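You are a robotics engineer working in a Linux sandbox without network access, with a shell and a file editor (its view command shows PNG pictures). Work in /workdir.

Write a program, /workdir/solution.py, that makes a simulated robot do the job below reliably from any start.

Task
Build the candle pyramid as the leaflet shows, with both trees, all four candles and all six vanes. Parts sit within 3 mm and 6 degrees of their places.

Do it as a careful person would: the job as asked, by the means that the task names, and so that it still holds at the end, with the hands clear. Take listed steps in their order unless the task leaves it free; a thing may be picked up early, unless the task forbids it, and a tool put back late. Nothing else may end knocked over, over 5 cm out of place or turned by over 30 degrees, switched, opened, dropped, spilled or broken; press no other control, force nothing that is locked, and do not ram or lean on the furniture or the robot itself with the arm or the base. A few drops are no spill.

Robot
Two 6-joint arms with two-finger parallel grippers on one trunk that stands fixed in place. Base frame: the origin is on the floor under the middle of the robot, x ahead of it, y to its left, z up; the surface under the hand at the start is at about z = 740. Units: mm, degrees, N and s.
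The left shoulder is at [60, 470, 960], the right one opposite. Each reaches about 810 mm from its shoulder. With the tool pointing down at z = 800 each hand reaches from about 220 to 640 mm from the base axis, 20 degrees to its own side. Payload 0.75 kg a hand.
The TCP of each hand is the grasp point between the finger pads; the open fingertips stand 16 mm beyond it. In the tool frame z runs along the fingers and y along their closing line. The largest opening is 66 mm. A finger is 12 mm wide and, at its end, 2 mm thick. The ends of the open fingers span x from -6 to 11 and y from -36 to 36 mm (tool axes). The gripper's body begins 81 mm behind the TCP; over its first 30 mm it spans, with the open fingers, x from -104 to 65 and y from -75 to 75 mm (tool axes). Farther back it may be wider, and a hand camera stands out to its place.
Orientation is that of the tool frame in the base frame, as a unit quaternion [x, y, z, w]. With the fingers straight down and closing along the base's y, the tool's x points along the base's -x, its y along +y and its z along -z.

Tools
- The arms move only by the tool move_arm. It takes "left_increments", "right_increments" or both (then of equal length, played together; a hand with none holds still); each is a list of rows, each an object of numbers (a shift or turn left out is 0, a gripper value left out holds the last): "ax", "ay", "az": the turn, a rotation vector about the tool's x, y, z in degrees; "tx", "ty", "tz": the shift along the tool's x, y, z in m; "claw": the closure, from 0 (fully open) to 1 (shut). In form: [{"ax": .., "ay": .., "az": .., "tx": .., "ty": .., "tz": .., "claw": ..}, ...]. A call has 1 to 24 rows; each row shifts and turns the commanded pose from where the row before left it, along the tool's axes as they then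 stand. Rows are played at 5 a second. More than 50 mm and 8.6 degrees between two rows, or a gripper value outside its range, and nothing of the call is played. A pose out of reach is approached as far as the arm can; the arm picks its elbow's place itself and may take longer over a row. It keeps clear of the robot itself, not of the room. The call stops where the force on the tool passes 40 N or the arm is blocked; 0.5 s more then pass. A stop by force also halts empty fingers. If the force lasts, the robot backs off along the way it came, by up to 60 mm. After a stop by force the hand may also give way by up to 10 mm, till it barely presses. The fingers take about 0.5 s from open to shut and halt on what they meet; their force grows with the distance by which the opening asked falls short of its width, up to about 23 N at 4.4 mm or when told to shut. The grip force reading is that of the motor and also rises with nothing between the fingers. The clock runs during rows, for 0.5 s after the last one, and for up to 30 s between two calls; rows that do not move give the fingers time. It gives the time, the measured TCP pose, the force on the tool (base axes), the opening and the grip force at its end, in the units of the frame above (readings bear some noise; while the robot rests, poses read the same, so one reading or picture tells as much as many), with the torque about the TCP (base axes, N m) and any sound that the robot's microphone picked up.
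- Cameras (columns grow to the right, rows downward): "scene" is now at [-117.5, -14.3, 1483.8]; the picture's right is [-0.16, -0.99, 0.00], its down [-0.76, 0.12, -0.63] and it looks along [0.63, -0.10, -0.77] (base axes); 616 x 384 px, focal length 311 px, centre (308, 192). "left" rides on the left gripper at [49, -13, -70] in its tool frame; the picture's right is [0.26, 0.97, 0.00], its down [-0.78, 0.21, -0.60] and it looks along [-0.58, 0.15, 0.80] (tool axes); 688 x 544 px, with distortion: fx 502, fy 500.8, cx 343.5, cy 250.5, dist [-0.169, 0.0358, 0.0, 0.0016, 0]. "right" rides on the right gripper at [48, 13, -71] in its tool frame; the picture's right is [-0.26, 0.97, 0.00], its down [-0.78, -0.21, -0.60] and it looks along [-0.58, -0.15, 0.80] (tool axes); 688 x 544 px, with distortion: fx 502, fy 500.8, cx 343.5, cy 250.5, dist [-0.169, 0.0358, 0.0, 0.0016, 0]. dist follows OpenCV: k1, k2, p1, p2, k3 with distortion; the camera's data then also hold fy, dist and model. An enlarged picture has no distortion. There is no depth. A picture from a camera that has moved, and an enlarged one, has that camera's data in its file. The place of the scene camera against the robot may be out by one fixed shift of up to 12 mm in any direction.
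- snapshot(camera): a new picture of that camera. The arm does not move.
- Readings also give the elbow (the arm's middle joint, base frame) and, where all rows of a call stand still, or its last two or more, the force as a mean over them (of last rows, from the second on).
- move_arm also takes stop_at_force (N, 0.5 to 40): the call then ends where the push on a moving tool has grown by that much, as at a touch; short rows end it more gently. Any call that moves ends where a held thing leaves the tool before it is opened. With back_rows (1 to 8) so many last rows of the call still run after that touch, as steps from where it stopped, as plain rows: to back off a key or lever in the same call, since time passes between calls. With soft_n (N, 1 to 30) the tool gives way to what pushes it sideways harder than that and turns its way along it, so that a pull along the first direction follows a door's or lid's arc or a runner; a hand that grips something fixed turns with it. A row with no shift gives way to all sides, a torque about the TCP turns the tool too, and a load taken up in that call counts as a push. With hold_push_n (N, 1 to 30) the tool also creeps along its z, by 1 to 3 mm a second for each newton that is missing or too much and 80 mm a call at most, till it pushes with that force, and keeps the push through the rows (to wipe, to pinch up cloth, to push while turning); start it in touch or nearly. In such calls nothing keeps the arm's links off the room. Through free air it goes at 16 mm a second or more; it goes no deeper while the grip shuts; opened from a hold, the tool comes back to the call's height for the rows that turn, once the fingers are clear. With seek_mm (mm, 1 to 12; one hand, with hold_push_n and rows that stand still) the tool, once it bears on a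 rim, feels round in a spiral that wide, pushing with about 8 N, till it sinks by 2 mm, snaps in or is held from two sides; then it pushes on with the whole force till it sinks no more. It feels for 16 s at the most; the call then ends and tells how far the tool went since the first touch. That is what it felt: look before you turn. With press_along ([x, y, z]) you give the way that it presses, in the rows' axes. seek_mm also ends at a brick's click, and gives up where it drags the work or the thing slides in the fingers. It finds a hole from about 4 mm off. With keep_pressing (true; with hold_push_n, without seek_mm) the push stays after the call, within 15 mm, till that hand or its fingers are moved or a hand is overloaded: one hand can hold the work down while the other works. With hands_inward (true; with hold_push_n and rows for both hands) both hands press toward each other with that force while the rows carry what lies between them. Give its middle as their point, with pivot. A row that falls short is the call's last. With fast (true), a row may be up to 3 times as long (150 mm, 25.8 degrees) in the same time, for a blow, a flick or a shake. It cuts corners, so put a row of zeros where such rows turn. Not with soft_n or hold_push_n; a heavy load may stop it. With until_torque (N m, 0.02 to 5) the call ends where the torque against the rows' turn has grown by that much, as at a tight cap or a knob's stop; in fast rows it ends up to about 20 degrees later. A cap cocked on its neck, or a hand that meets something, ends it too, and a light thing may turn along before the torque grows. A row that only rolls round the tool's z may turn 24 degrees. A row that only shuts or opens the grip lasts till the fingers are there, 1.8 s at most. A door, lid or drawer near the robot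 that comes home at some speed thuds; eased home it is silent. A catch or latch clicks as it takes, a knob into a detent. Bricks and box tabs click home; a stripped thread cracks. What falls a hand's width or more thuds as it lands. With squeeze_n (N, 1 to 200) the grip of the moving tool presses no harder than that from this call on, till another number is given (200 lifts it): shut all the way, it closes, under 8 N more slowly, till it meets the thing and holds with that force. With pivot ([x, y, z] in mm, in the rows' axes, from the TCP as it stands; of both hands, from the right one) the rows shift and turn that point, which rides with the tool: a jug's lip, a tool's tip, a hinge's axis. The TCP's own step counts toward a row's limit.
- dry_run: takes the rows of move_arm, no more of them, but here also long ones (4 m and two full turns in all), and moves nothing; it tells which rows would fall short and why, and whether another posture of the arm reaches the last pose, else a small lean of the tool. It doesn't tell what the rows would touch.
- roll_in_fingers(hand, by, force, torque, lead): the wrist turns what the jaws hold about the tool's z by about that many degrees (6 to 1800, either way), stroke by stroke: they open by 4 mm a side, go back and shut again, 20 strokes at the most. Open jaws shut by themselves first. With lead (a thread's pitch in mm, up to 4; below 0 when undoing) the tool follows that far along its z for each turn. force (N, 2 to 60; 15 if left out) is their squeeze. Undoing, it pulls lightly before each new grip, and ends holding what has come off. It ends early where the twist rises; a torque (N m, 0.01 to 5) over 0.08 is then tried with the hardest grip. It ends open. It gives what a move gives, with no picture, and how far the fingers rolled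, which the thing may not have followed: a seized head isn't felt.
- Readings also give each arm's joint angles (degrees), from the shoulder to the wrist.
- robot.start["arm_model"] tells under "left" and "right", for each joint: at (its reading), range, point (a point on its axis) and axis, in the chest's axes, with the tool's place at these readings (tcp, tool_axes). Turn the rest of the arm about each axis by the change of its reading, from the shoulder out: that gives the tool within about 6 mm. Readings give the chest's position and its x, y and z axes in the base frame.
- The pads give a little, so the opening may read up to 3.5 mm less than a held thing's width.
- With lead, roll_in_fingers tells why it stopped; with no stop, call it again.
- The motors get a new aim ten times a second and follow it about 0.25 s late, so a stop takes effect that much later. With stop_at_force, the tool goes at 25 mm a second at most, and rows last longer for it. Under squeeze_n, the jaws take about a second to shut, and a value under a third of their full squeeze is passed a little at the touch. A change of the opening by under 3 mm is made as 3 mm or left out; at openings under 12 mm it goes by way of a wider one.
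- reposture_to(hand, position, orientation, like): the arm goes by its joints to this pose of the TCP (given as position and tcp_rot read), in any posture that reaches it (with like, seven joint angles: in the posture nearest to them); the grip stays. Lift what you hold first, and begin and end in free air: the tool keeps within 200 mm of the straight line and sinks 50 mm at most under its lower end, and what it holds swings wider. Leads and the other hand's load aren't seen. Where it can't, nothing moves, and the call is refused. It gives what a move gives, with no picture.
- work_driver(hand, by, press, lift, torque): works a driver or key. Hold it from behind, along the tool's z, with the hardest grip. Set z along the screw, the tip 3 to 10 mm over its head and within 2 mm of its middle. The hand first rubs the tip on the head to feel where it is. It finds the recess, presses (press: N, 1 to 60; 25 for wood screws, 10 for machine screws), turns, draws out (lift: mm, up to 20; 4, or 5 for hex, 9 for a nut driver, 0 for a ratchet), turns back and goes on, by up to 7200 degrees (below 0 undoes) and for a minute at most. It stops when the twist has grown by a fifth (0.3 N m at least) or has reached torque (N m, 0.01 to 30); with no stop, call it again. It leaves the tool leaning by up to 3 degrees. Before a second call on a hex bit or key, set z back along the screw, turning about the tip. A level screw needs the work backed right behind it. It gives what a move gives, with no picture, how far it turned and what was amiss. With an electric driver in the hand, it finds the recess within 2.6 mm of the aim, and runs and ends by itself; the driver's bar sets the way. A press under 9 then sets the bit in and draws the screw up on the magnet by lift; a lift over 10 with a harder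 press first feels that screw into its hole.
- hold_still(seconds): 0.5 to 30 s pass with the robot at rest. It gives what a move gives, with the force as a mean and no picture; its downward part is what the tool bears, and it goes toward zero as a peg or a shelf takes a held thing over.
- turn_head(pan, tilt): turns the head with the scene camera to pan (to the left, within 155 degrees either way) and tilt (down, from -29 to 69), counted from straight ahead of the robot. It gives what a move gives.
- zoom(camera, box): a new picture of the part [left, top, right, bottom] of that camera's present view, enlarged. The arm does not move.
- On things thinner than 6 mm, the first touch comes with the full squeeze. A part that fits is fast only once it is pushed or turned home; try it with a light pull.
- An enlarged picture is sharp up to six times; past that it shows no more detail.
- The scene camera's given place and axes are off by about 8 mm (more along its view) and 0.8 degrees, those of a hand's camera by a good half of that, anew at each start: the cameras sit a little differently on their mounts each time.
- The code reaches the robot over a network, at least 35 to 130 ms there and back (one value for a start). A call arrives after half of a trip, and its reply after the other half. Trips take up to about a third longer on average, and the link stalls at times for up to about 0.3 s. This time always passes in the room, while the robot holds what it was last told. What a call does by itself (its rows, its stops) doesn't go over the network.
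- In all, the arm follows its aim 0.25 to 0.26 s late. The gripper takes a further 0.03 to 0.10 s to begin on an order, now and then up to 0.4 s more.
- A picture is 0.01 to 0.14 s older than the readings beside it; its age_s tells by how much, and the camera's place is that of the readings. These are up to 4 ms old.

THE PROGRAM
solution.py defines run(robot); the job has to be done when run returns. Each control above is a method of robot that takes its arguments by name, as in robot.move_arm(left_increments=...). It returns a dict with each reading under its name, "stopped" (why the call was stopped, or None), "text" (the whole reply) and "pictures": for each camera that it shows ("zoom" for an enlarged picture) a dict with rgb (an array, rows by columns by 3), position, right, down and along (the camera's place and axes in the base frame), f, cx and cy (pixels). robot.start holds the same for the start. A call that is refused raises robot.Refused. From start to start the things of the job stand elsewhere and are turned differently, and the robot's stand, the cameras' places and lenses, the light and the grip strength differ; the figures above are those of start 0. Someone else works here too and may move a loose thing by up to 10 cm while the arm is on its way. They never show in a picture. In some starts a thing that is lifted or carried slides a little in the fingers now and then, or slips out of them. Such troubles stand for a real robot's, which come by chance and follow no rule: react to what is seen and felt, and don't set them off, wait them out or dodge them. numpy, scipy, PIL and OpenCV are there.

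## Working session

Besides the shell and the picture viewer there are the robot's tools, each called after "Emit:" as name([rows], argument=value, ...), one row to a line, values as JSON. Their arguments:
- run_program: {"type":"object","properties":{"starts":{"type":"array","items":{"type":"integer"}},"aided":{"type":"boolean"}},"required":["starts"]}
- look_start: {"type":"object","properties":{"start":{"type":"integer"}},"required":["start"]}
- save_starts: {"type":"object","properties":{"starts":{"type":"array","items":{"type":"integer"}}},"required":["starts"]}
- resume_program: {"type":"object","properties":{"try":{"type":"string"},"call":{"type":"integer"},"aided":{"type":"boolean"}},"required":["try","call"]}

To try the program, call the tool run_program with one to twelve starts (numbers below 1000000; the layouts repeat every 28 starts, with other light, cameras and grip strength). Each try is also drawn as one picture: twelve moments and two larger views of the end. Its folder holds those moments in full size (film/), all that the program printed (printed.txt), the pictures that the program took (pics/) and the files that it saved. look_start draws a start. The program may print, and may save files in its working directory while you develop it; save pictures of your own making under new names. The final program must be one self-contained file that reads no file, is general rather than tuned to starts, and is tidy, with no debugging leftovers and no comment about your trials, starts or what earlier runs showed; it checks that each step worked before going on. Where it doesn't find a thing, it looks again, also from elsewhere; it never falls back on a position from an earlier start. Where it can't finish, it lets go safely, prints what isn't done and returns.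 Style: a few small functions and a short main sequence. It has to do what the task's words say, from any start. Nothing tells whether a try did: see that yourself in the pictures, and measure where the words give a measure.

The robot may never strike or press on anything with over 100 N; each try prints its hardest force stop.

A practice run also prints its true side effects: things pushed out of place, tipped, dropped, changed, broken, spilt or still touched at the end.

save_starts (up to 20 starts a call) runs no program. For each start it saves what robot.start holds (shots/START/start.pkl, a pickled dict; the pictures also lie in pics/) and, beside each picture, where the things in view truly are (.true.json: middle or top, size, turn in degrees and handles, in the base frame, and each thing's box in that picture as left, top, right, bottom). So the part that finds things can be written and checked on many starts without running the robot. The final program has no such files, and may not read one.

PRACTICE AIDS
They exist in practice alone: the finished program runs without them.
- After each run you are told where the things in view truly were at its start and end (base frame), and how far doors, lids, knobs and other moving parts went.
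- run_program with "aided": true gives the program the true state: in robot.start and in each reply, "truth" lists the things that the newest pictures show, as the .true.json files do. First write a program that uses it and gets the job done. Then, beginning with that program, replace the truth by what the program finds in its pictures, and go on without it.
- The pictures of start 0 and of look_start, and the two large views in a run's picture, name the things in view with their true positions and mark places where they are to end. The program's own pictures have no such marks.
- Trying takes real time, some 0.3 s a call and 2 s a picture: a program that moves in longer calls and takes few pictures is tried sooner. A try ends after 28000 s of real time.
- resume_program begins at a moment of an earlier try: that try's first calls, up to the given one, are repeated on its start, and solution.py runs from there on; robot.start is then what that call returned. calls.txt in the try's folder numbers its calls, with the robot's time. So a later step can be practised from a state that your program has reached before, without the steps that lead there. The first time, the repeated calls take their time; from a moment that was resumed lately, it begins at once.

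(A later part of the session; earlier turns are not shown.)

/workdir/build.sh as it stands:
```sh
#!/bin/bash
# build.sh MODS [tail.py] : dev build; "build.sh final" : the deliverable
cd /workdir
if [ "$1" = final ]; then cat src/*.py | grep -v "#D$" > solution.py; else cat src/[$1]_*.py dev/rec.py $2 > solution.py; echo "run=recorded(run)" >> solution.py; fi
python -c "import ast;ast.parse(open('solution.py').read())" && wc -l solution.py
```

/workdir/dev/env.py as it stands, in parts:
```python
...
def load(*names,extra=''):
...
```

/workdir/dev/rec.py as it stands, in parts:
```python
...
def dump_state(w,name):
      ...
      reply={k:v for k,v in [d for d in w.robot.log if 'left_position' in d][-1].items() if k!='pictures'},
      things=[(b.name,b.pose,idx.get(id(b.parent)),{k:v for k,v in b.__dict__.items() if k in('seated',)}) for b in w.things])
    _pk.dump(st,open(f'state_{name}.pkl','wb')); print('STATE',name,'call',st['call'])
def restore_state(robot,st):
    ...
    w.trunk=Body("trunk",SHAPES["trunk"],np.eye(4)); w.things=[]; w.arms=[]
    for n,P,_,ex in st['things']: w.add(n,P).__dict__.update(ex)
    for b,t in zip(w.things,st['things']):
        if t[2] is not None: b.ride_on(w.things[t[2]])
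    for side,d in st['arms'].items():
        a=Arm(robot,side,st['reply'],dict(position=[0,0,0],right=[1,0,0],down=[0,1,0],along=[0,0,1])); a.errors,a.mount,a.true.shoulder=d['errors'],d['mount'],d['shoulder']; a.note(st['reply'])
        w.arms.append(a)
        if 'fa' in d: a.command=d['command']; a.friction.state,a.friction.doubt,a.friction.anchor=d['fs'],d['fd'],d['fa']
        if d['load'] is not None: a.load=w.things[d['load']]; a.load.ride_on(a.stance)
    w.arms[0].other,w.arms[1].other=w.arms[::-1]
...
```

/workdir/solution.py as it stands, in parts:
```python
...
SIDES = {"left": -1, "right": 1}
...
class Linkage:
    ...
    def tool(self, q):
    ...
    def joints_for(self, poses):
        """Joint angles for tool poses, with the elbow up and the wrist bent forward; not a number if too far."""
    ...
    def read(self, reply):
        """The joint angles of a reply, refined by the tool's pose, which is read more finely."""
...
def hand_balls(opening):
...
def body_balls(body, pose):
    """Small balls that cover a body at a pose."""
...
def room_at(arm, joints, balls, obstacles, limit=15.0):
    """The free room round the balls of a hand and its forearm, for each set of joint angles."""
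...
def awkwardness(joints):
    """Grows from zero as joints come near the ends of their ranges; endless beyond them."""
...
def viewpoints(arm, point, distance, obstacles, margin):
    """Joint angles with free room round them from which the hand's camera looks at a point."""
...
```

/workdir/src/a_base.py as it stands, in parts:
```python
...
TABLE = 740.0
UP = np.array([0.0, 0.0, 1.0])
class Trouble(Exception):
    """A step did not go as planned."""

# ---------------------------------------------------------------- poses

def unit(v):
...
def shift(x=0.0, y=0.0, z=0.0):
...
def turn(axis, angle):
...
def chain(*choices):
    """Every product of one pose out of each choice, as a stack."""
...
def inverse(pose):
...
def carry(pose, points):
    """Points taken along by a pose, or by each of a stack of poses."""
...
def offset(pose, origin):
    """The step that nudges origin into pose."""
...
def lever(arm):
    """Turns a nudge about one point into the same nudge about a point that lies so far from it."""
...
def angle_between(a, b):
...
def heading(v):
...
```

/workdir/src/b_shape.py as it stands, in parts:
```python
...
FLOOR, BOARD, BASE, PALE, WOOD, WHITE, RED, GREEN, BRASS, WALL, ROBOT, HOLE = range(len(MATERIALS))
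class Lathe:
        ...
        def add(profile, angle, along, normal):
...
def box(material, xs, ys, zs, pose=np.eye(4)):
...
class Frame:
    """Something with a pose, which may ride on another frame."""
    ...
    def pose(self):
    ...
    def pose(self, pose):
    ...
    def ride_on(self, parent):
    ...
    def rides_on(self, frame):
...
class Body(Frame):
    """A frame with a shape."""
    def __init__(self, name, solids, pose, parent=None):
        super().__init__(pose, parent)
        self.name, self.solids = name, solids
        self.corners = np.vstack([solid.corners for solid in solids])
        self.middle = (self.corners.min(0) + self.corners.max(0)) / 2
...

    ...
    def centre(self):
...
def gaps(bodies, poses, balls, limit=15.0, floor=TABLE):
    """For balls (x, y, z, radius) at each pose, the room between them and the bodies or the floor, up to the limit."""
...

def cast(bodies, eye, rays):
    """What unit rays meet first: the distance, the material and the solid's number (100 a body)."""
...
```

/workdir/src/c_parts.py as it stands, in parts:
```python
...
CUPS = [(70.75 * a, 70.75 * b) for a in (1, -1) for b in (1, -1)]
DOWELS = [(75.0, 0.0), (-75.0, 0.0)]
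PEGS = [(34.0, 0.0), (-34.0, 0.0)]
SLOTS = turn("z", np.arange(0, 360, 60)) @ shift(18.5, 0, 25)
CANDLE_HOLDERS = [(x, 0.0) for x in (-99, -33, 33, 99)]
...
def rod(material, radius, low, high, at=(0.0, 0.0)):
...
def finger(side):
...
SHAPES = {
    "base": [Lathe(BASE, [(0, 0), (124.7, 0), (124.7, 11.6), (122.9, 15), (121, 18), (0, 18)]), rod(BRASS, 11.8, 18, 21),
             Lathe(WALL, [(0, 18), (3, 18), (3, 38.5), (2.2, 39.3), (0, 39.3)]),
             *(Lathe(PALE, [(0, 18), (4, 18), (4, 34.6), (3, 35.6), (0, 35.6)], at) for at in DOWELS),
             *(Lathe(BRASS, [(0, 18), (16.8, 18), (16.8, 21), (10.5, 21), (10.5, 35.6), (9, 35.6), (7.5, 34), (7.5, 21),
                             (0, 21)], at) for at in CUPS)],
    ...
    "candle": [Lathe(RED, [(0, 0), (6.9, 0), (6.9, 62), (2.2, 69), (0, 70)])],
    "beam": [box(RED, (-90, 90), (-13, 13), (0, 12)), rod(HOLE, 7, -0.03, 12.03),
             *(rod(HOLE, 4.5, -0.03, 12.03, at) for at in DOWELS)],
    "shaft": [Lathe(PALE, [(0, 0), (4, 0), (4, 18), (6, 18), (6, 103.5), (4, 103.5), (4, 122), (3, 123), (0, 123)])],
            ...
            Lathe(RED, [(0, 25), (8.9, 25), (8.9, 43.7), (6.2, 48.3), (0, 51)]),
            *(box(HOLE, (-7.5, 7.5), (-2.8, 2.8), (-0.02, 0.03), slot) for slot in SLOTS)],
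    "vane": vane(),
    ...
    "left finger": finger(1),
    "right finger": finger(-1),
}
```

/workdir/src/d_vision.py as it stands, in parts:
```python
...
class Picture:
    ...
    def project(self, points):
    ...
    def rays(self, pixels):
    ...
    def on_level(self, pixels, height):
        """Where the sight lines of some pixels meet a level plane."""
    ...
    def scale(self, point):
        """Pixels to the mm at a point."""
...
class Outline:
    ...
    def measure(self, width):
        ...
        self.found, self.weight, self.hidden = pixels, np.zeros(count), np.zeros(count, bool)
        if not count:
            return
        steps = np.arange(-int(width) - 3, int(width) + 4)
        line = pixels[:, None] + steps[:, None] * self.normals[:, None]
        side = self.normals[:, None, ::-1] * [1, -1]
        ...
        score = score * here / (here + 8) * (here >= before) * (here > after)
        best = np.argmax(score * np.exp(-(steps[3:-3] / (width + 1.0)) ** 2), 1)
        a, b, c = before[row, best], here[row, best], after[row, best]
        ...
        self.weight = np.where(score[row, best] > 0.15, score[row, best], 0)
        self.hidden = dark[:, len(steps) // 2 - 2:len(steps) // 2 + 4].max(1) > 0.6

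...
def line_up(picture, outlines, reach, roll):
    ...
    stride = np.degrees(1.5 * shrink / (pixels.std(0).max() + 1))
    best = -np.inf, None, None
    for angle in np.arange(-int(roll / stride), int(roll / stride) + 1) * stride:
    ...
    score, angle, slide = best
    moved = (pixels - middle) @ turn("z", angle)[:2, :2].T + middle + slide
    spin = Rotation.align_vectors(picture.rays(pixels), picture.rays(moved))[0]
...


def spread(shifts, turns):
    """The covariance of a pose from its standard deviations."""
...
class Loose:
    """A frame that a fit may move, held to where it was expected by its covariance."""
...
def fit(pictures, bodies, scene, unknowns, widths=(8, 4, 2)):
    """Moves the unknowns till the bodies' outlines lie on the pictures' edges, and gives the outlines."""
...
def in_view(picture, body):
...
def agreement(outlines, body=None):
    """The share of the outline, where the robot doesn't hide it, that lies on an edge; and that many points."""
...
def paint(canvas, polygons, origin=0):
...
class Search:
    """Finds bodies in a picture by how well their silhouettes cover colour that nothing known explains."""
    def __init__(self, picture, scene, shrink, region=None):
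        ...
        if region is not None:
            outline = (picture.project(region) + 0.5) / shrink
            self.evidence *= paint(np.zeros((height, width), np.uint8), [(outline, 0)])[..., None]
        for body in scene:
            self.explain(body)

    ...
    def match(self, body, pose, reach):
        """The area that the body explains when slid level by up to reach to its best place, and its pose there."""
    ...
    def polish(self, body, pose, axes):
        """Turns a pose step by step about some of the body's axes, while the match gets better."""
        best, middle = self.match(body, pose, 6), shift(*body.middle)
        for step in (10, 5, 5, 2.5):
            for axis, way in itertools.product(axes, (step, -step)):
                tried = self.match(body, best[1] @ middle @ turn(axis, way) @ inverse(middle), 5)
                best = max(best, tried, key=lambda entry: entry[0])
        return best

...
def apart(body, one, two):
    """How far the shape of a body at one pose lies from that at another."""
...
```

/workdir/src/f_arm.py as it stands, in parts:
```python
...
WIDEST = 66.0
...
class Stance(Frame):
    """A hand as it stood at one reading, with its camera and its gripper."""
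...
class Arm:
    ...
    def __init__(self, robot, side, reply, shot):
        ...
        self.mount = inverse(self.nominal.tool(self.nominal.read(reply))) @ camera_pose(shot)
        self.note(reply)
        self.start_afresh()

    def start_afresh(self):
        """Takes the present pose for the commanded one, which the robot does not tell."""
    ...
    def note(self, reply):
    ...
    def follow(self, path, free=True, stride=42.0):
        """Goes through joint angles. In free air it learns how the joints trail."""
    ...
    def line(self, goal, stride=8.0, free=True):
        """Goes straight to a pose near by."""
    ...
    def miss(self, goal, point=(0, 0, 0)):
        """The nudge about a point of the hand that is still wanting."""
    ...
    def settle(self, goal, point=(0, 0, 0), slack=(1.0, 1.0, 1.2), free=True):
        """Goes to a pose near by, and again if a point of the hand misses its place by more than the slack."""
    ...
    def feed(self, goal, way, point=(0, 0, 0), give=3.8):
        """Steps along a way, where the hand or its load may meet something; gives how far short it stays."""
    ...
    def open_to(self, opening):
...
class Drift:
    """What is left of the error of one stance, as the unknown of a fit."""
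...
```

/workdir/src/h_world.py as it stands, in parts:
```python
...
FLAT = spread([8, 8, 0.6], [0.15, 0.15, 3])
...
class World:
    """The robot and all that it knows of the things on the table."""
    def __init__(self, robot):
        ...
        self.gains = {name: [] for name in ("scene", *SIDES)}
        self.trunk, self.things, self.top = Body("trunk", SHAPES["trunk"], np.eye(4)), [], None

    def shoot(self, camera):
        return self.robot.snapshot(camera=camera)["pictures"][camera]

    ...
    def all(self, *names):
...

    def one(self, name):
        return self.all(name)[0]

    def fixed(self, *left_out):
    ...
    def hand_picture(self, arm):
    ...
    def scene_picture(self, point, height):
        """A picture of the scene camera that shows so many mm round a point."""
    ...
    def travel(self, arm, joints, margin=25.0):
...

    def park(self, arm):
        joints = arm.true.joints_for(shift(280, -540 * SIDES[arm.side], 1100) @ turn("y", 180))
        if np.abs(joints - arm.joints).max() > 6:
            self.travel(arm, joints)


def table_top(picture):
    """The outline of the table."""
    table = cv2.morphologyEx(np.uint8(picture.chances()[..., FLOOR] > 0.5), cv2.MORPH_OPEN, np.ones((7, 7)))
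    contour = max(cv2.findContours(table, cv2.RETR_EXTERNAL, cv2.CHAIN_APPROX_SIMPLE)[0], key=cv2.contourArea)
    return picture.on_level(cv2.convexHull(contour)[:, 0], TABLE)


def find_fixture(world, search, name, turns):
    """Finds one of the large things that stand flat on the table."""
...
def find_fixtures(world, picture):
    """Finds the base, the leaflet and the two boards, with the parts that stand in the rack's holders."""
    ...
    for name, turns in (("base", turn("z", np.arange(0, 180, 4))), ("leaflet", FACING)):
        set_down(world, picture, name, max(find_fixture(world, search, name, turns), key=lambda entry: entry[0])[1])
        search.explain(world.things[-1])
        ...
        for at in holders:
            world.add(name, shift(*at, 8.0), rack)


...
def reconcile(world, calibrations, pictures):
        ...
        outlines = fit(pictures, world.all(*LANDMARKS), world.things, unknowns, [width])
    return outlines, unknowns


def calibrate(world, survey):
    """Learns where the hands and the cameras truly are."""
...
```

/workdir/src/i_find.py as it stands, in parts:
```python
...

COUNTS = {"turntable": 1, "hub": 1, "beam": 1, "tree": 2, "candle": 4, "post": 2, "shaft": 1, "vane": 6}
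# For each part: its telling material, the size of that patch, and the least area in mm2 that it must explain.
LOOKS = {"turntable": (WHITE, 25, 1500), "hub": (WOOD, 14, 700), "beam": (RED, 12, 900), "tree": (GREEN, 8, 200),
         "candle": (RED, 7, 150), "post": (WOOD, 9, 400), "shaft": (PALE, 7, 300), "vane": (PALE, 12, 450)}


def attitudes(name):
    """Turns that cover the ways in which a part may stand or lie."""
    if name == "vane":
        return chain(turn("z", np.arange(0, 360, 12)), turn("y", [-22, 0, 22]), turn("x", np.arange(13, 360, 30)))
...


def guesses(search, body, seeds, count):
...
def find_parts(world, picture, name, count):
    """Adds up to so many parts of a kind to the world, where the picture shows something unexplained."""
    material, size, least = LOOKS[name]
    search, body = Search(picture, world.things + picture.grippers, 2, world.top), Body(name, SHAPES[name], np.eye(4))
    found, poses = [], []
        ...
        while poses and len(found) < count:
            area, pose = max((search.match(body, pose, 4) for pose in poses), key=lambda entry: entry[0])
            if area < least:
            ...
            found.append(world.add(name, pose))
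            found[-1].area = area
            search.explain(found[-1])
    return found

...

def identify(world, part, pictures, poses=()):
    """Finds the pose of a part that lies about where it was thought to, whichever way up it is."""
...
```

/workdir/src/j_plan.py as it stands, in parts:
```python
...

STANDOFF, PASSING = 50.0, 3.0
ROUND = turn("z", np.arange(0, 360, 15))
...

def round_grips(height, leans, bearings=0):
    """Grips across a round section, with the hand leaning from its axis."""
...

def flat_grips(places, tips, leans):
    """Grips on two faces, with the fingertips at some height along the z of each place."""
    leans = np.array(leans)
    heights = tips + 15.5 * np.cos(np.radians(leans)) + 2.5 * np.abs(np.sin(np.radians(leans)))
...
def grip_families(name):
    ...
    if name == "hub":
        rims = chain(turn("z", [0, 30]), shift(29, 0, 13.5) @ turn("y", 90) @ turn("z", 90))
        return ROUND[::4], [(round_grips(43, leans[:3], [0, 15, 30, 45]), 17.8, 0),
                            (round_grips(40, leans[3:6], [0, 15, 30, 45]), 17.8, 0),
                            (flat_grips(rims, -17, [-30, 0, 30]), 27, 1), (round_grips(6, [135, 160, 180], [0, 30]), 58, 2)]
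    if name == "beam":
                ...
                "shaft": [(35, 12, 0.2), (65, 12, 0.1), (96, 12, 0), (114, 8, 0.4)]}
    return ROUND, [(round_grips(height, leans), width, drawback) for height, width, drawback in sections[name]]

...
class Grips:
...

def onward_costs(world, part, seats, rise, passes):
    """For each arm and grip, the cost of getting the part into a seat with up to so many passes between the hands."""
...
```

View /workdir/pics/a.png

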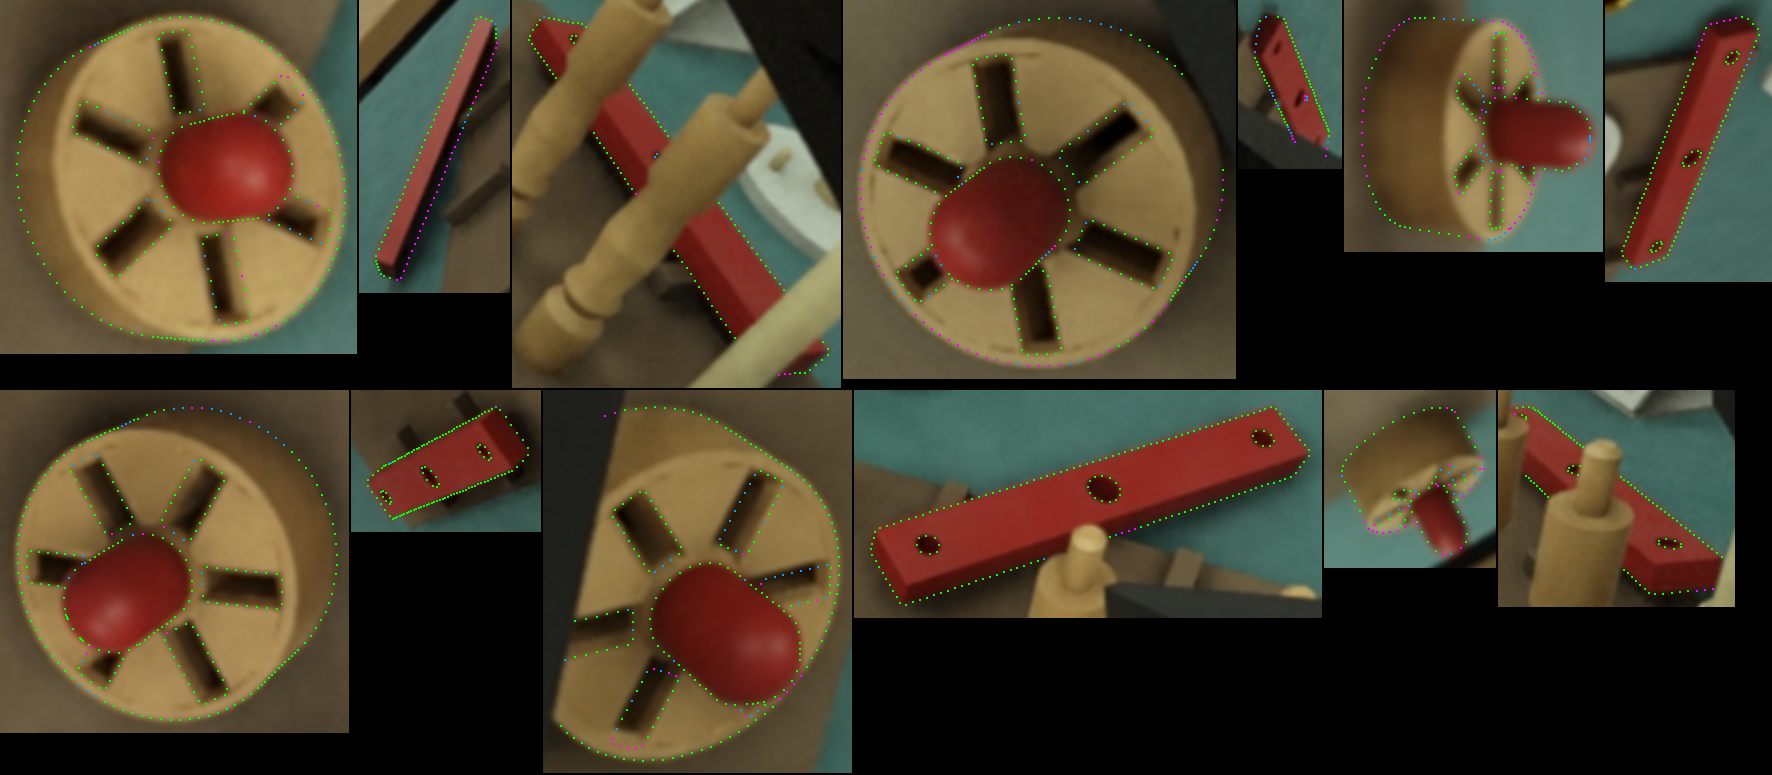

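```bash
cd /workdir && cat > /tmp/sub.py <<'E'
def sub(f,a,b):
    f='/workdir/src/'+f if not f.startswith('/') else f
    s=open(f).read(); assert s.count(a)==1,(f,a,s.count(a)); open(f,'w').write(s.replace(a,b))
def cut(f,a,b,new):
    "replace from the start of a up to (not including) b; b None = to the end"
    f='/workdir/src/'+f; s=open(f).read(); i=s.index(a); j=len(s) if b is None else s.index(b,i+1); open(f,'w').write(s[:i]+new+s[j:])
E
cp /tmp/sub.py dev/sub.py; cd dev; python - <<'E'
from sub import *
sub('c_parts.py','''    "beam": [box(RED, (-90, 90), (-13, 13), (0, 12)), rod(HOLE, 7, -0.03, 12.03),
             *(rod(HOLE, 4.5, -0.03, 12.03, at) for at in DOWELS)],''','''    "beam": [box(RED, (-90, 90), (-12.8, 12.8), (0, 12)),
             *(rod(HOLE, r, z - 0.03, z + 0.03, (x, 0)) for x, r in ((-75, 4.2), (0, 6.2), (75, 4.2)) for z in (0, 12))],''')
sub('c_parts.py','box(HOLE, (-7.5, 7.5), (-2.8, 2.8), (-0.02, 0.03), slot)','box(HOLE, (-7.6, 7.6), (-3.3, 3.3), (-0.03, 0.03), slot)')
sub('c_parts.py','shift(18.5, 0, 25)','shift(18.7, 0, 25)')
sub('c_parts.py','''    "right finger": finger(-1),
}''','''    "right finger": finger(-1),
}

# The leaflet's steps: the part, what carries it, its seats on that, and how deep it sinks into them.
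STEPS = {
    "turntable": ("base", [shift(z=21) @ turn("z", 90)], 18.3),
    "tree": ("turntable", [shift(*at, 6) for at in PEGS], 12),
    "post": ("base", [shift(*at, 18) for at in DOWELS], 17.6),
    "candle": ("base", [shift(*at, 21) for at in CUPS], 14.6),
    "beam": ("base", [shift(z=118)], 16),
    "shaft": ("turntable", [shift(z=28)], 81),
    "hub": ("shaft", [shift(z=103.5)], 19.5),
    "vane": ("hub", SLOTS, 20),
}''')
sub('b_shape.py','''        self.name, self.solids = name, solids
''','''        self.name, self.solids, self.seat, self.sure = name, solids, None, False
''')
sub('h_world.py','''            world.add(name, shift(*at, 8.0), rack)''','''            world.add(name, shift(*at, 8.0), rack).sure = True''')
sub('h_world.py','''        self.trunk, self.things, self.top = Body("trunk", SHAPES["trunk"], np.eye(4)), [], None
''','''        self.trunk, self.things, self.top = Body("trunk", SHAPES["trunk"], np.eye(4)), [], None
        for arm in self.arms:
            arm.follow([arm.joints - [0, 10, 0, 0, 0, 0], arm.rest])
''')
cut('h_world.py','    def park(self, arm):','\n\ndef table_top','''    def park(self, arm):
        if np.abs(arm.rest - arm.joints).max() > 6:
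            self.travel(arm, arm.rest)
''')
sub('f_arm.py','''        self.note(reply)
        self.start_afresh()

    def start_afresh''','''        self.rest = self.nominal.joints_for(shift(280, -540 * SIDES[side], 1100) @ turn("y", 180))
        self.note(reply)
        self.start_afresh()

    def start_afresh''')
sub('h_world.py','''    def one(self, name):''','''    def loose(self, *names):
        return [part for part in self.all(*names) if part.seat is None and all(part is not arm.load for arm in self.arms)]

    def one(self, name):''')
sub('h_world.py','''    return picture.on_level(cv2.convexHull(contour)[:, 0], TABLE)''','''    return ConvexHull(picture.on_level(cv2.convexHull(contour)[:, 0], TABLE)[:, :2]).equations''')
sub('d_vision.py','''            outline = (picture.project(region) + 0.5) / shrink
            self.evidence *= paint(np.zeros((height, width), np.uint8), [(outline, 0)])[..., None]
''','''            pixels = shrink * (np.indices((width, height)).T[::4, ::4] + 2)
            inside = (inset(region, picture.on_level(pixels, TABLE)) > 0) & (picture.rays(pixels)[..., 2] < 0)
            self.evidence *= inside.repeat(4, 0).repeat(4, 1)[:height, :width, None]
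''')
sub('b_shape.py','''def cast(bodies''','''def inset(region, points):
    """How far points lie inside of a level region, given by the lines round it."""
    return -np.max(points[..., :2] @ region[:, :2].T + region[:, 2], -1)


def cast(bodies''')
sub('i_find.py','''COUNTS = {"turntable": 1, "hub": 1, "beam": 1, "tree": 2, "candle": 4, "post": 2, "shaft": 1, "vane": 6}
''','''COUNTS = {name: len(seats) for name, (_, seats, _) in STEPS.items()}
''')
sub('i_find.py','''            found[-1].area = area
''','')
sub('i_find.py','''

def attitudes''','''# Turns of a part that change its silhouette only a little.
LOOKALIKES = {"turntable": turn("z", np.arange(12, 180, 12)), "hub": turn("z", np.arange(10, 60, 10)),
              "beam": shift(z=6) @ turn("x", [-40, -20, 20, 40]) @ shift(z=-6),
              "vane": shift(z=6.6) @ turn("x", [-30, 30, 180]) @ shift(z=-6.6)}


def attitudes''')
cut('i_find.py','def identify(',None,'''def searches_for(world, part, pictures):
    others = [thing for thing in world.things if thing is not part]
    return [Search(p, others + p.grippers, max(1, round(p.scale(part.centre) * 1.4))) for p in pictures if in_view(p, part)]


def try_pose(world, part, pose, searches, looseness):
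    """Fits a part to the pictures from one pose on; gives the merit, the share of agreeing edges and the pose."""
    part.pose = pose
    outlines = fit([search.picture for search in searches], [part], world.things, [Loose(part, looseness)], (8, 5, 3, 2))
    return merit(searches, part, outlines), agreement(outlines)[0], part.pose


def identify(world, part, pictures):
    """Finds the pose of a part that lies about where it was thought to, whichever way up; gives how sure that is."""
    searches, poses = searches_for(world, part, pictures), [part.pose]
    for search in searches:
        eye = search.picture.camera.position
        ray = unit(part.centre - eye)[None]
        poses += [pose for _, pose in guesses(search, part, eye + ray * cast(search.grounds, eye, ray)[0], 4)]
    poses = [triangulate(searches, part, triangulate(searches, part, pose, 25), 8) for pose in poses]
    tried = [try_pose(world, part, pose, searches, spread(8, 12)) for pose in poses]
    tried += [try_pose(world, part, best(tried)[2] @ twist, searches, spread(8, 12)) for twist in LOOKALIKES.get(part.name, ())]
    score, share, part.pose = best(tried)
    rival = max((other for other, _, pose in tried if apart(part, pose, part.pose) > 12), default=0)
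    print(f"   identify {part.name} share {share:.2f} merit {score:.0f}/{rival:.0f} at {part.centre.round(1)} tilt {angle_between(part.pose[:3, 2], UP):.0f}")  #D
    return share * (0.8 if rival > 0.93 * score else 1)
''')
sub('i_find.py','''            area, pose = max((search.match(body, pose, 4) for pose in poses), key=lambda entry: entry[0])''','''            area, pose = best(search.match(body, pose, 4) for pose in poses)''')
sub('a_base.py','''# ---------------------------------------------------------------- poses
''','''def best(entries):
    return max(entries, key=lambda entry: entry[0])


def cheapest(entries):
    return min(entries, key=lambda entry: entry[0], default=(np.inf,))


# ---------------------------------------------------------------- poses
''')
sub('d_vision.py','''        best, middle = self.match(body, pose, 6), shift(*body.middle)
        for step in (10, 5, 5, 2.5):
            for axis, way in itertools.product(axes, (step, -step)):
                tried = self.match(body, best[1] @ middle @ turn(axis, way) @ inverse(middle), 5)
                best = max(best, tried, key=lambda entry: entry[0])
        return best''','''        found, middle = self.match(body, pose, 6), shift(*body.middle)
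        for step in (10, 5, 5, 2.5):
            for axis, way in itertools.product(axes, (step, -step)):
                found = best([found, self.match(body, found[1] @ middle @ turn(axis, way) @ inverse(middle), 5)])
        return found''')
s=open('/workdir/src/d_vision.py').read()
i=s.index('        best = np.argmax(score'); j=s.index('        self.hidden = dark')
s=s[:i]+s[i:j].replace('best','peak')+s[j:]
i=s.index('    best = -np.inf, None'); j=s.index('    moved = (pixels')
s=s[:i]+s[i:j].replace('best','top')+s[j:]
open('/workdir/src/d_vision.py','w').write(s)
sub('h_world.py','max(find_fixture(world, search, name, turns), key=lambda entry: entry[0])[1]','best(find_fixture(world, search, name, turns))[1]')
sub('h_world.py','''    return outlines, unknowns
''','''    return agreement(outlines)[0]
''')
# planning
cut('j_plan.py','def round_grips','\n\ndef flat_grips','''def round_grips(height, leans, bearings=0, depths=0):
    """Grips across a round section, with the hand leaning from its axis."""
    return chain(turn("z", bearings), shift(z=height), turn("y", 180 - np.array(leans)), shift(z=depths), EITHER_WAY)
''')
sub('j_plan.py','shift(29, 0, 13.5)','shift(29, 0, 12.5)')
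sub('j_plan.py','''[(round_grips(43, leans[:3], [0, 15, 30, 45]), 17.8, 0),
                            (round_grips(40, leans[3:6], [0, 15, 30, 45]), 17.8, 0),
                            (flat_grips(rims, -17, [-30, 0, 30]), 27, 1)''','''[(round_grips(41.5, leans[:3], [0, 15, 30, 45]), 17.8, 0),
                            (round_grips(38.5, leans[3:6], [0, 15, 30, 45]), 17.8, 0),
                            (flat_grips(rims, -17, [-30, 0, 30]), 25, 1)''')
sub('j_plan.py','''    return ROUND, [(round_grips(height, leans), width, drawback) for height, width, drawback in sections[name]]''',
'''    return ROUND, [(round_grips(height, angles, 0, depth), width, drawback - depth / 15)
                   for height, width, drawback in sections[name] for angles, depth in ((leans, 0), (leans[3:], -11.5))]''')
cut('j_plan.py','def onward_costs',None,'''def placing(world, arm, part, seats, grips, widths):
    """For each seat, turn of the part and grip, the cost of setting the part in and the opening to let go with."""
    poses = np.array([seat.pose for seat in seats])[:, None, None] @ Grips(part.name).symmetries[:, None]
    return station(arm, poses @ grips, widths, STEPS[part.name][2] + HOVER, world.fixed(part))


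def onward_costs(world, part, seats, passes):
    """For each arm and grip, the cost of getting the part into a seat with up to so many passes between the hands."""
    grips = Grips(part.name)
    costs = {arm: placing(world, arm, part, seats, grips.poses, grips.widths)[0].min((0, 1)) for arm in world.arms}
    for _ in range(passes):
        if min(cost.min() for cost in costs.values()) < np.inf:
            costs = {arm: np.minimum(costs[arm], (grips.passing + costs[arm.other]).min(1)) for arm in world.arms}
    return costs


def pick_plan(world, part, onward):
    """The cheapest way to pick a part up: its cost, the part, the arm, the grip, its width and the opening."""
    grips, plans = Grips(part.name), []
    for arm in world.arms:
        cost, openings = station(arm, part.pose @ grips.turned, grips.widths, LIFT, world.fixed(part))
        cost = cost + grips.drawbacks + onward[arm]
        at = np.unravel_index(cost.argmin(), cost.shape)
        plans.append((cost[at], part, arm, grips.turned[at], grips.widths[at[1]], openings[at]))
    return cheapest(plans)


def place_plan(world, arm, seats):
    """The cheapest way to set the held part in: its cost, the seat, the part's turn in it and the opening."""
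    cost, openings = placing(world, arm, arm.load, seats, inverse(arm.load.local), arm.opening + 1.5)
    at = np.unravel_index(cost.argmin(), cost.shape)
    return cost[at], seats[at[0]], Grips(arm.load.name).symmetries[at[1]], openings[at]


def meetings(world, giver):
    """Poses of a hand for passing its part on, well over the table and the things on it, with the cost of each."""
    places = shift(*np.meshgrid([300, 360, 420, 480], [-240, -160, -80, 0, 80, 160, 240], TABLE + np.array([130, 200, 270])))
    hands = places.reshape(-1, 1, 4, 4) @ np.eye(4)[None].repeat(500, 0)
    hands[..., :3, :3] = Rotation.random(hands[..., 0, 0].size, 0).as_matrix().reshape(hands[..., :3, :3].shape)
    joints = giver.true.joints_for(np.stack([hands, hands @ shift(z=-STANDOFF)]))
    cost = awkwardness(joints).max(0) + np.abs(joints[0] - giver.joints).mean(-1) / 150
    hands, joints, cost = hands[cost < 1.2], joints[:, cost < 1.2], cost[cost < 1.2]
    under = carry(hands, giver.load.local[:3, 3])[:, 0]
    cost += (under[:, 2] - TABLE) / 400 + np.maximum(1 - inset(world.top, under) / 120, 0)
    cost += np.maximum(1 - np.linalg.norm((under - world.one("base").position)[:, :2], axis=1) / 200, 0)
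    return hands, joints, cost


def clear_meeting(world, giver, mine, theirs, opening):
    """Whether both arms have room at these joint angles."""
    held = np.vstack([hand_balls(giver.opening + 16), body_balls(giver.load, giver.load.local)])
    bodies = Stance(giver, mine[0] - giver.errors, giver.opening).bodies
    return (room_at(giver, mine, held, world.fixed(giver.load), 35).min() >= 35
            and room_at(giver.other, theirs, hand_balls(opening), world.fixed(giver.load), 35).min() >= 35
            and room_at(giver.other, theirs, hand_balls(opening), bodies[3:], 35).min() >= 35)


def pass_plan(world, giver, onward, limit):
    """The cheapest way under a limit to pass the held part on: its cost, the giver's joints, the new grip, its width."""
    part, taker, grips, plans = giver.load, giver.other, Grips(giver.load.name), []
    costs = grips.passing_from(inverse(part.local), giver.opening + 1.5) + onward[taker]
    choices = [np.unravel_index(k, costs.shape) for k in np.argsort(costs, None)[:25] if costs.flat[k] < limit]
    hands, mine, efforts = meetings(world, giver) if choices else [None] * 3
    for at in choices:
        grip, width = grips.turned[at], grips.widths[at[1]]
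        theirs = taker.true.joints_for(hands @ part.local @ grip @ shift(z=[0, -STANDOFF])[:, None])
        cost = costs[at] + (efforts + awkwardness(theirs).max(0)) / 2
        for k in np.argsort(cost)[:40]:
            if cost[k] < min(limit, cheapest(plans)[0]) and clear_meeting(world, giver, mine[:, k], theirs[:, k], width + 14):
                plans.append((cost[k], mine[0, k], grip, width))
    return cheapest(plans)
''')
sub('j_plan.py','STANDOFF, PASSING = 50.0, 3.0','STANDOFF, LIFT, HOVER, PASSING = 50.0, 35.0, 18.0, 3.0')
E
cat > /workdir/src/k_look.py <<'E'


# ---------------------------------------------------------------- looking closely

SIGHT_LINE = np.array([(0, 0, z, 8.0) for z in range(40, 200, 12)])
IN_FINGERS = spread([2.5, 0.5, 2.5], [1.2, 6, 1.2])
SLIPS = chain(shift(np.arange(-10, 11, 5)), shift(z=np.arange(-5, 21, 5)), turn("y", np.arange(-96, 97, 8)))
ON_CARRIER = spread([1, 1, 0.2], [0.4, 0.4, 4])


def zoom_on(world, part):
    return world.scene_picture(part.centre, 3.2 * part.radius + 60)


def look_at(world, point, distance, earlier=(), left_out=None):
    """A picture of a point by a free hand, from a side that the earlier pictures did not see."""
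    sides, options = np.array([world.head.position] + [picture.camera.position for picture in earlier]) - point, []
    for arm in (arm for arm in world.arms if arm.load is None):
        joints = viewpoints(arm, point, distance, world.fixed(), 30)
        cameras = arm.true.tool(joints) @ arm.mount
        novelty = angle_between((cameras[:, :3, 3] - point)[:, None], sides).min(1, initial=45)
        hidden = gaps(world.fixed(left_out), cameras, SIGHT_LINE, 5) < 0
        far = np.linalg.norm(point - arm.true.shoulder[:3, 3])
        cost = awkwardness(joints) + np.abs(joints - arm.joints).mean(1) / 60 - novelty / 20 + 2 * hidden + far / 150
        options += [(cost.min(), arm, joints[cost.argmin()])] if len(cost) else []
    if not options:
        return []
    _, arm, joints = cheapest(options)
    world.park(arm.other)
    arm.open_to(WIDEST)
    world.travel(arm, joints)
    return [world.hand_picture(arm)]


def locate(world, part):
    """Looks at a loose part from several sides till its pose is sure; gives the pictures."""
    pictures = [zoom_on(world, part)]
    for _ in range(3):
        if not part.sure:
            pictures += look_at(world, part.centre, 240, pictures, part)
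            share = identify(world, part, pictures)
            part.sure = share > 0.72
    if not part.sure and share < 0.45:
        world.things.remove(part)
        raise Trouble(f"the {part.name} is not where it seemed to be")
    return pictures


def take_stock(world):
    """Looks the table over: follows the fixtures, forgets parts that are gone and finds those that are missing."""
    for arm in world.arms:
        world.park(arm)
    picture = world.survey()
    for body in world.all("base", "rack", "tray"):
        riders = [thing for thing in world.things if thing.rides_on(body)]
        if agreement(fit([picture], riders, world.things, [Loose(body, spread(0.01, 0.01))], [2]))[0] < 0.5:
            fit([picture], riders, world.things, [Loose(body, FLAT)], (30, 14, 8, 4, 2))
    for part in world.loose(*STEPS):
        area = Search(picture, world.fixed(part)[:-1], 2).match(part, part.pose, 2)[0]
        share = agreement(fit([picture], [part], world.things, [Loose(part, spread(0.01, 0.01))], [3]))[0]
        if area < LOOKS[part.name][2] / 2 and share < 0.4:
            world.things.remove(part)
            print(f"   gone {part.name} {area:.0f} {share:.2f} at {part.centre.round()}")  #D
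    for name in LOOKS:
        for part in find_parts(world, picture, name, COUNTS[name] - len(world.all(name))):
            pass  #X
            print(f"   found {name} at {part.centre.round()} tilt {angle_between(part.pose[:3, 2], UP):.0f}")  #D


def hunt(world, name):
    """Searches the table with the hands' cameras for a part that the scene camera does not find."""
    spots = [np.array([x, y, TABLE]) for x in (320, 480, 640) for y in (-600, -400, -200, 0, 200, 400, 600)]
    for spot in sorted(spots, key=lambda spot: np.linalg.norm(spot - world.one("base").position)):
        for picture in look_at(world, spot, 330) if inset(world.top, spot) > 0 else ():
            if find_parts(world, picture, name, 1):
                return
    raise Trouble(f"no {name} is in sight")


def in_fingers(arm):
    """The covariance of the held part's pose: it may slide and swivel between the pads."""
    spin = lever(arm.load.position - arm.stance.position) @ block_diag(*[arm.pose[:3, :3]] * 2)
    return spin @ IN_FINGERS @ spin.T


def check_grip(world, arm, pictures):
    """Measures how the part sits in the fingers, searching more widely if it has slid."""
    part, before = arm.load, arm.load.local
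    if arm.opening < arm.held_opening - 1.5 and arm.opening < 1.5:
        raise Trouble(f"the {part.name} has slipped out of the fingers")
    share = agreement(fit(pictures, [part], world.things, [Loose(part, in_fingers(arm))], (16, 9, 5, 3)))[0]
    if share < 0.65:
        searches = searches_for(world, part, pictures)
        slid = sorted(arm.pose @ SLIPS @ before, key=lambda pose: -sum(search.match(part, pose, 0)[0] for search in searches))
        _, share, part.pose = best([try_pose(world, part, pose, searches, in_fingers(arm)) for pose in [part.pose, *slid[:5]]])
    print(f"   in hand share {share:.2f} moved {offset(part.local @ inverse(before), np.eye(4)).round(1)} opening {arm.opening}")  #D
    if share < 0.4:
        raise Trouble(f"the {part.name} is not in the hand as it should be")


def follow_spin(world, carrier, pictures):
    """Finds how far the turntable or the hub has spun, with all that it carries."""
    riders, home, tried = [thing for thing in world.things if thing.rides_on(carrier)], carrier.pose, []
    for angle in (0, -8, 8, -16, 16, -24, 24) if carrier.name in LOOKALIKES else ():
        carrier.pose = home @ turn("z", angle)
        tried.append((agreement(fit(pictures, riders, world.things, [Loose(carrier, ON_CARRIER)], (12, 5)))[1], carrier.pose))
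        carrier.pose = best(tried)[1]


def close_views(world, arm, point):
    """Pictures of a point by a hand and by the scene camera, with the unknowns for their small errors."""
    pictures = [world.hand_picture(arm), world.scene_picture(point, 230)]
    return pictures, [Drift(arm.stance, spread(0.8, 0.12)), Loose(pictures[1].camera, spread(0.01, 0.08))]


def aim(world, arm, seat):
    """Measures the held part against the thing that carries its seat."""
    part, carrier, before, was = arm.load, seat.parent, arm.load.local, seat.pose
    pictures, errors = close_views(world, arm, (part.centre + seat.position) / 2)
    check_grip(world, arm, pictures)
    follow_spin(world, carrier, pictures)
    unknowns = [Loose(part, in_fingers(arm)), Loose(carrier, ON_CARRIER), *errors]
    fit(pictures, [part] + [thing for thing in world.things if thing.rides_on(world.one("base"))], world.things, unknowns, (12, 6, 3))
    outlines = fit(pictures, [part, carrier] + world.all("post") * (part.name == "beam"), world.things, unknowns, (3, 2))
    print(f"   aim share {agreement(outlines, part)[0]:.2f} carrier {agreement(outlines, carrier)[0]:.2f} in hand {offset(part.local @ inverse(before), np.eye(4)).round(1)} seat {offset(seat.pose, was).round(1)} drift {arm.stance.drift.round(1)}")  #D


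def confirm(world, arm, part, seat):
    """Checks that a part which was let go of sits in its seat."""
    part.parent, part.local = seat.parent, seat.local
    pictures, errors = close_views(world, arm, part.centre)
    follow_spin(world, seat.parent, pictures)
    follow_spin(world, part, pictures)
    unknowns = [Loose(part, spread([1.5, 1.5, 3], [2, 2, 4])), Loose(seat.parent, ON_CARRIER), *errors]
    outlines = fit(pictures, [thing for thing in world.things if thing.rides_on(world.one("base"))], world.things, unknowns, (14, 7, 3, 2))
    share, off = agreement(outlines, part)[0], offset(part.pose, seat.pose)
    print(f"   after release share {share:.2f} off seat {off.round(1)}")  #D
    if share < 0.5 or np.linalg.norm(off[:3]) > 2.5 or np.linalg.norm(off[3:5]) > 5:
        part.ride_on(None)
        part.sure = False
        raise Trouble(f"the {part.name} does not sit in its place")
    part.seat = seat
E
rm /workdir/src/k_skills.py
cat > /workdir/src/l_hands.py <<'E'


# ---------------------------------------------------------------- picking, passing and placing

def grasp(arm, part, grip, width):
    """Goes in from the standoff and shuts the fingers on a part; gives the part's pose in the hand."""
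    goal = part.pose @ grip
    arm.settle(goal @ shift(z=-22), (0, 0, 12), (1.6, 1.6, 3))
    arm.line(goal @ shift(z=-8), stride=5.0, free=False)
    if arm.feed(goal, goal[:3, 2]) > 3:
        raise Trouble(f"the fingers are blocked on their way to the {part.name}")
    arm.open_to(0)
    print(f"   grasp miss {arm.miss(goal).round(1)} opening {arm.opening} width {width}")  #D
    if not max(width - 5, 0.3) < arm.opening < width + 3:
        arm.open_to(min(width + 12, WIDEST))
        raise Trouble(f"the fingers did not close on the {part.name} as expected")
    return inverse(grip @ shift(*(inverse(goal) @ arm.pose)[:3, 3] * [1, 0, 1]))


def take(arm, part, local):
    arm.load, arm.held_opening = part, arm.opening
    part.parent, part.local, part.seat, part.sure = arm.stance, local, None, False


def let_go(arm, opening):
    arm.load = None
    arm.open_to(opening)
    arm.line(arm.pose @ shift(z=-STANDOFF), stride=6.0, free=False)


def pick(world, pictures, part, arm, grip, width, opening):
    world.park(arm.other)
    world.travel(arm, arm.true.joints_for(part.pose @ grip @ shift(z=-STANDOFF)))
    arm.open_to(WIDEST)
    picture, before = world.hand_picture(arm), part.pose
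    unknowns = [Loose(part, spread(4, 4)), Drift(arm.stance, spread(0.5, 0.08))]
    outlines = fit(pictures + [picture], [part], world.things, unknowns, (16, 8, 4, 2))
    share = agreement([outline for outline in outlines if outline.picture is picture])[0]
    print(f"   standoff share {share:.2f} moved {offset(part.pose, before).round(1)}")  #D
    part.sure = False
    if share < 0.4:
        raise Trouble(f"the {part.name} is no longer where it was")
    arm.open_to(opening)
    take(arm, part, grasp(arm, part, grip, width))
    arm.line(shift(z=LIFT) @ arm.pose, stride=4.0, free=False)
    check_grip(world, arm, [world.hand_picture(arm), zoom_on(world, part)])


def hand_over(world, giver, joints, grip, width):
    """Passes the held part to the other hand."""
    part, taker = giver.load, giver.other
    world.park(taker)
    world.travel(giver, joints)
    taker.open_to(WIDEST)
    world.travel(taker, taker.true.joints_for(part.pose @ grip @ shift(z=-STANDOFF - 20)))
    pictures = [world.hand_picture(giver), zoom_on(world, part), world.hand_picture(taker)]
    check_grip(world, giver, pictures)
    unknowns = [Loose(part, in_fingers(giver)), Drift(taker.stance, spread(1.5, 0.2)), Loose(pictures[1].camera, spread(0.01, 0.08))]
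    outlines = fit(pictures, [part], world.things, unknowns, (12, 6, 3, 2))
    print(f"   meeting share {agreement(outlines)[0]:.2f} drift {taker.stance.drift.round(1)}")  #D
    taker.open_to(min(width + 14, WIDEST))
    take(taker, part, grasp(taker, part, grip, width))
    let_go(giver, min(giver.opening + 14, WIDEST))
    check_grip(world, taker, [world.hand_picture(taker), zoom_on(world, part)])


def lower(arm, seat, mouth, rest, attempt):
    """Lowers the held part from just over a mouth, a little to one side on later attempts; gives how far short it stays."""
    way, foot = -seat.pose[:3, 2], arm.load.local[:3, 3]
    aside = turn("z", 137.5 * attempt) @ shift(0.45 * np.sqrt(max(attempt - 1, 0))) @ turn("z", -137.5 * attempt)
    goal = seat.pose @ aside @ inverse(arm.load.local)
    arm.settle(shift(*-way * (mouth + 3)) @ goal, foot, (0.8, 0.8, 1.5), free=mouth == STEPS[arm.load.name][2])
    return arm.feed(shift(*-way * rest) @ goal, way, foot) + rest


def insert(world, arm, seat):
    """Sets the held part into its seat, aiming anew whenever it is blocked."""
    depth = STEPS[arm.load.name][2]
    for attempt in range(10):
        aim(world, arm, seat)
        short = lower(arm, seat, depth, -1.5, attempt)
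        print(f"   attempt {attempt} short {short:.1f}")  #D
        if short < 2.5:
            return
        arm.line(shift(z=depth + HOVER - 6 - short) @ arm.pose, stride=5.0, free=False)
    raise Trouble(f"the {arm.load.name} does not go into its place")


def place(world, arm, seat, spin, opening):
    part = arm.load
    part.local = part.local @ inverse(spin)
    world.park(arm.other)
    world.travel(arm, arm.true.joints_for(seat.pose @ shift(z=STEPS[part.name][2] + HOVER) @ inverse(part.local)))
    insert(world, arm, seat)
    part.ride_on(None)
    let_go(arm, opening)
    arm.open_to(WIDEST)
    confirm(world, arm, part, seat)
E
cat > /workdir/src/m_main.py <<'E'


# ---------------------------------------------------------------- the job

def free_seats(world, name):
    carrier, places, _ = STEPS[name]
    seats = [Frame(place, world.one(carrier)) for place in places]
    if name == "hub":
        seats[0].local = seats[0].local @ turn("z", heading(world.one("base").pose[:, 0]) - heading(seats[0].pose[:, 0]))
    taken = [part.seat.local[:3, 3] for part in world.all(name) if part.seat is not None]
    return [seat for seat in seats if all(np.linalg.norm(seat.local[:3, 3] - other) > 5 for other in taken)]


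def fetch(world, name, seats):
    """Picks up the part of a kind that is easiest to get into one of the seats; gives the arm that holds it."""
    if not world.loose(name):
        hunt(world, name)
    onward = onward_costs(world, world.loose(name)[0], seats, 2)
    part = cheapest(pick_plan(world, part, onward) for part in world.loose(name))[1]
    pictures = locate(world, part)
    cost, *plan = pick_plan(world, part, onward)
    print(f"  pick {name} cost {cost:.1f} {plan[1].side} at {plan[2][:3, 3].round()} lean {angle_between((part.pose @ plan[2])[:3, 2], -UP):.0f} width {plan[3]} open {plan[4]}")  #D
    if cost == np.inf:
        raise Trouble(f"no hand can take the {name} where it lies")
    pick(world, pictures, *plan)
    return plan[1]


def install(world, name):
    """Gets one part into a free seat, passing it between the hands where its grip does not suit."""
    seats = free_seats(world, name)
    arm = next((arm for arm in world.arms if arm.load is not None), None) or fetch(world, name, seats)
    for passes in (1, 0, None):
        direct = place_plan(world, arm, seats)
        if direct[0] < PASSING or passes is None:
            break
        cost, *plan = pass_plan(world, arm, onward_costs(world, arm.load, seats, passes), direct[0])
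        print(f"  pass cost {cost:.1f} direct {direct[0]:.1f}", plan and (plan[1][:3, 3].round(), arm.true.tool(plan[0])[:3, 3].round()))  #D
        if cost == np.inf:
            break
        hand_over(world, arm, *plan)
        arm = arm.other
    print(f"  place cost {direct[0]:.1f} {arm.side} open {direct[3]}")  #D
    if direct[0] == np.inf:
        raise Trouble(f"the {name} cannot be set in as it is held")
    place(world, arm, *direct[1:])


def prepare(robot):
    world = World(robot)
    survey = world.survey()
    find_fixtures(world, survey)
    print("calibrated", calibrate(world, survey))  #D
    take_stock(world)
    return world
E
cd /workdir; python - <<'E'
import sys; sys.path.insert(0,'dev')
from sub import *
sub('i_find.py','''LOOKS = {"turntable": (WHITE, 25, 1500), "hub": (WOOD, 14, 700), "beam": (RED, 12, 900), "tree": (GREEN, 8, 200),
         "candle": (RED, 7, 150), "post": (WOOD, 9, 400), "shaft": (PALE, 7, 300), "vane": (PALE, 12, 450)}''','''LOOKS = {"turntable": (WHITE, 25, 1500), "hub": (WOOD, 14, 700), "beam": (RED, 12, 900), "tree": (GREEN, 8, 200),
         "vane": (PALE, 12, 450), "candle": (RED, 7, 150), "post": (WOOD, 9, 400), "shaft": (PALE, 7, 300)}''')
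sub('i_find.py','''    material, size, least = LOOKS[name]
''','''    if not count:
        return []
    material, size, least = LOOKS[name]
''')
sub('/workdir/dev/rec.py',"if k in('seated',)})","if k in('sure',)},None if b.seat is None else b.seat.local)")
sub('/workdir/dev/rec.py',"for n,P,_,ex in st['things']","for n,P,_,ex,_ in st['things']")
sub('/workdir/dev/rec.py',"        if t[2] is not None: b.ride_on(w.things[t[2]])\n","        if t[2] is not None: b.ride_on(w.things[t[2]])\n        if t[4] is not None: b.seat=Frame(t[4],b.parent)\n")
sub('/workdir/dev/rec.py',"a.load.ride_on(a.stance)","a.load.ride_on(a.stance); a.held_opening=a.opening")
E
cat > dev/t_seq.py <<'E'
import os, glob
def run(robot):
    cfg=eval(open('/workdir/dev/cfg.txt').read())
    if cfg.get('state'): w=restore_state(robot,_pk.load(open(glob.glob(f"/workdir/runs/{cfg['state'][0]}*/state_{cfg['state'][1]}.pkl")[0],'rb')))
    else: w=prepare(robot); dump_state(w,'found')
    for name in STEPS:
        while free_seats(w,name):
            print(name, 'call',len(robot.log),'cpu',round(_tm.process_time())); install(w,name); dump_state(w,name+str(COUNTS[name]-len(free_seats(w,name))))
        if name==cfg.get('until'): break
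E
echo "dict(until='hub')" > dev/cfg.txt; ./build.sh a-m dev/t_seq.py; python -m pyflakes solution.py 2>/dev/null | head
```

```text
1949 solution.py
```

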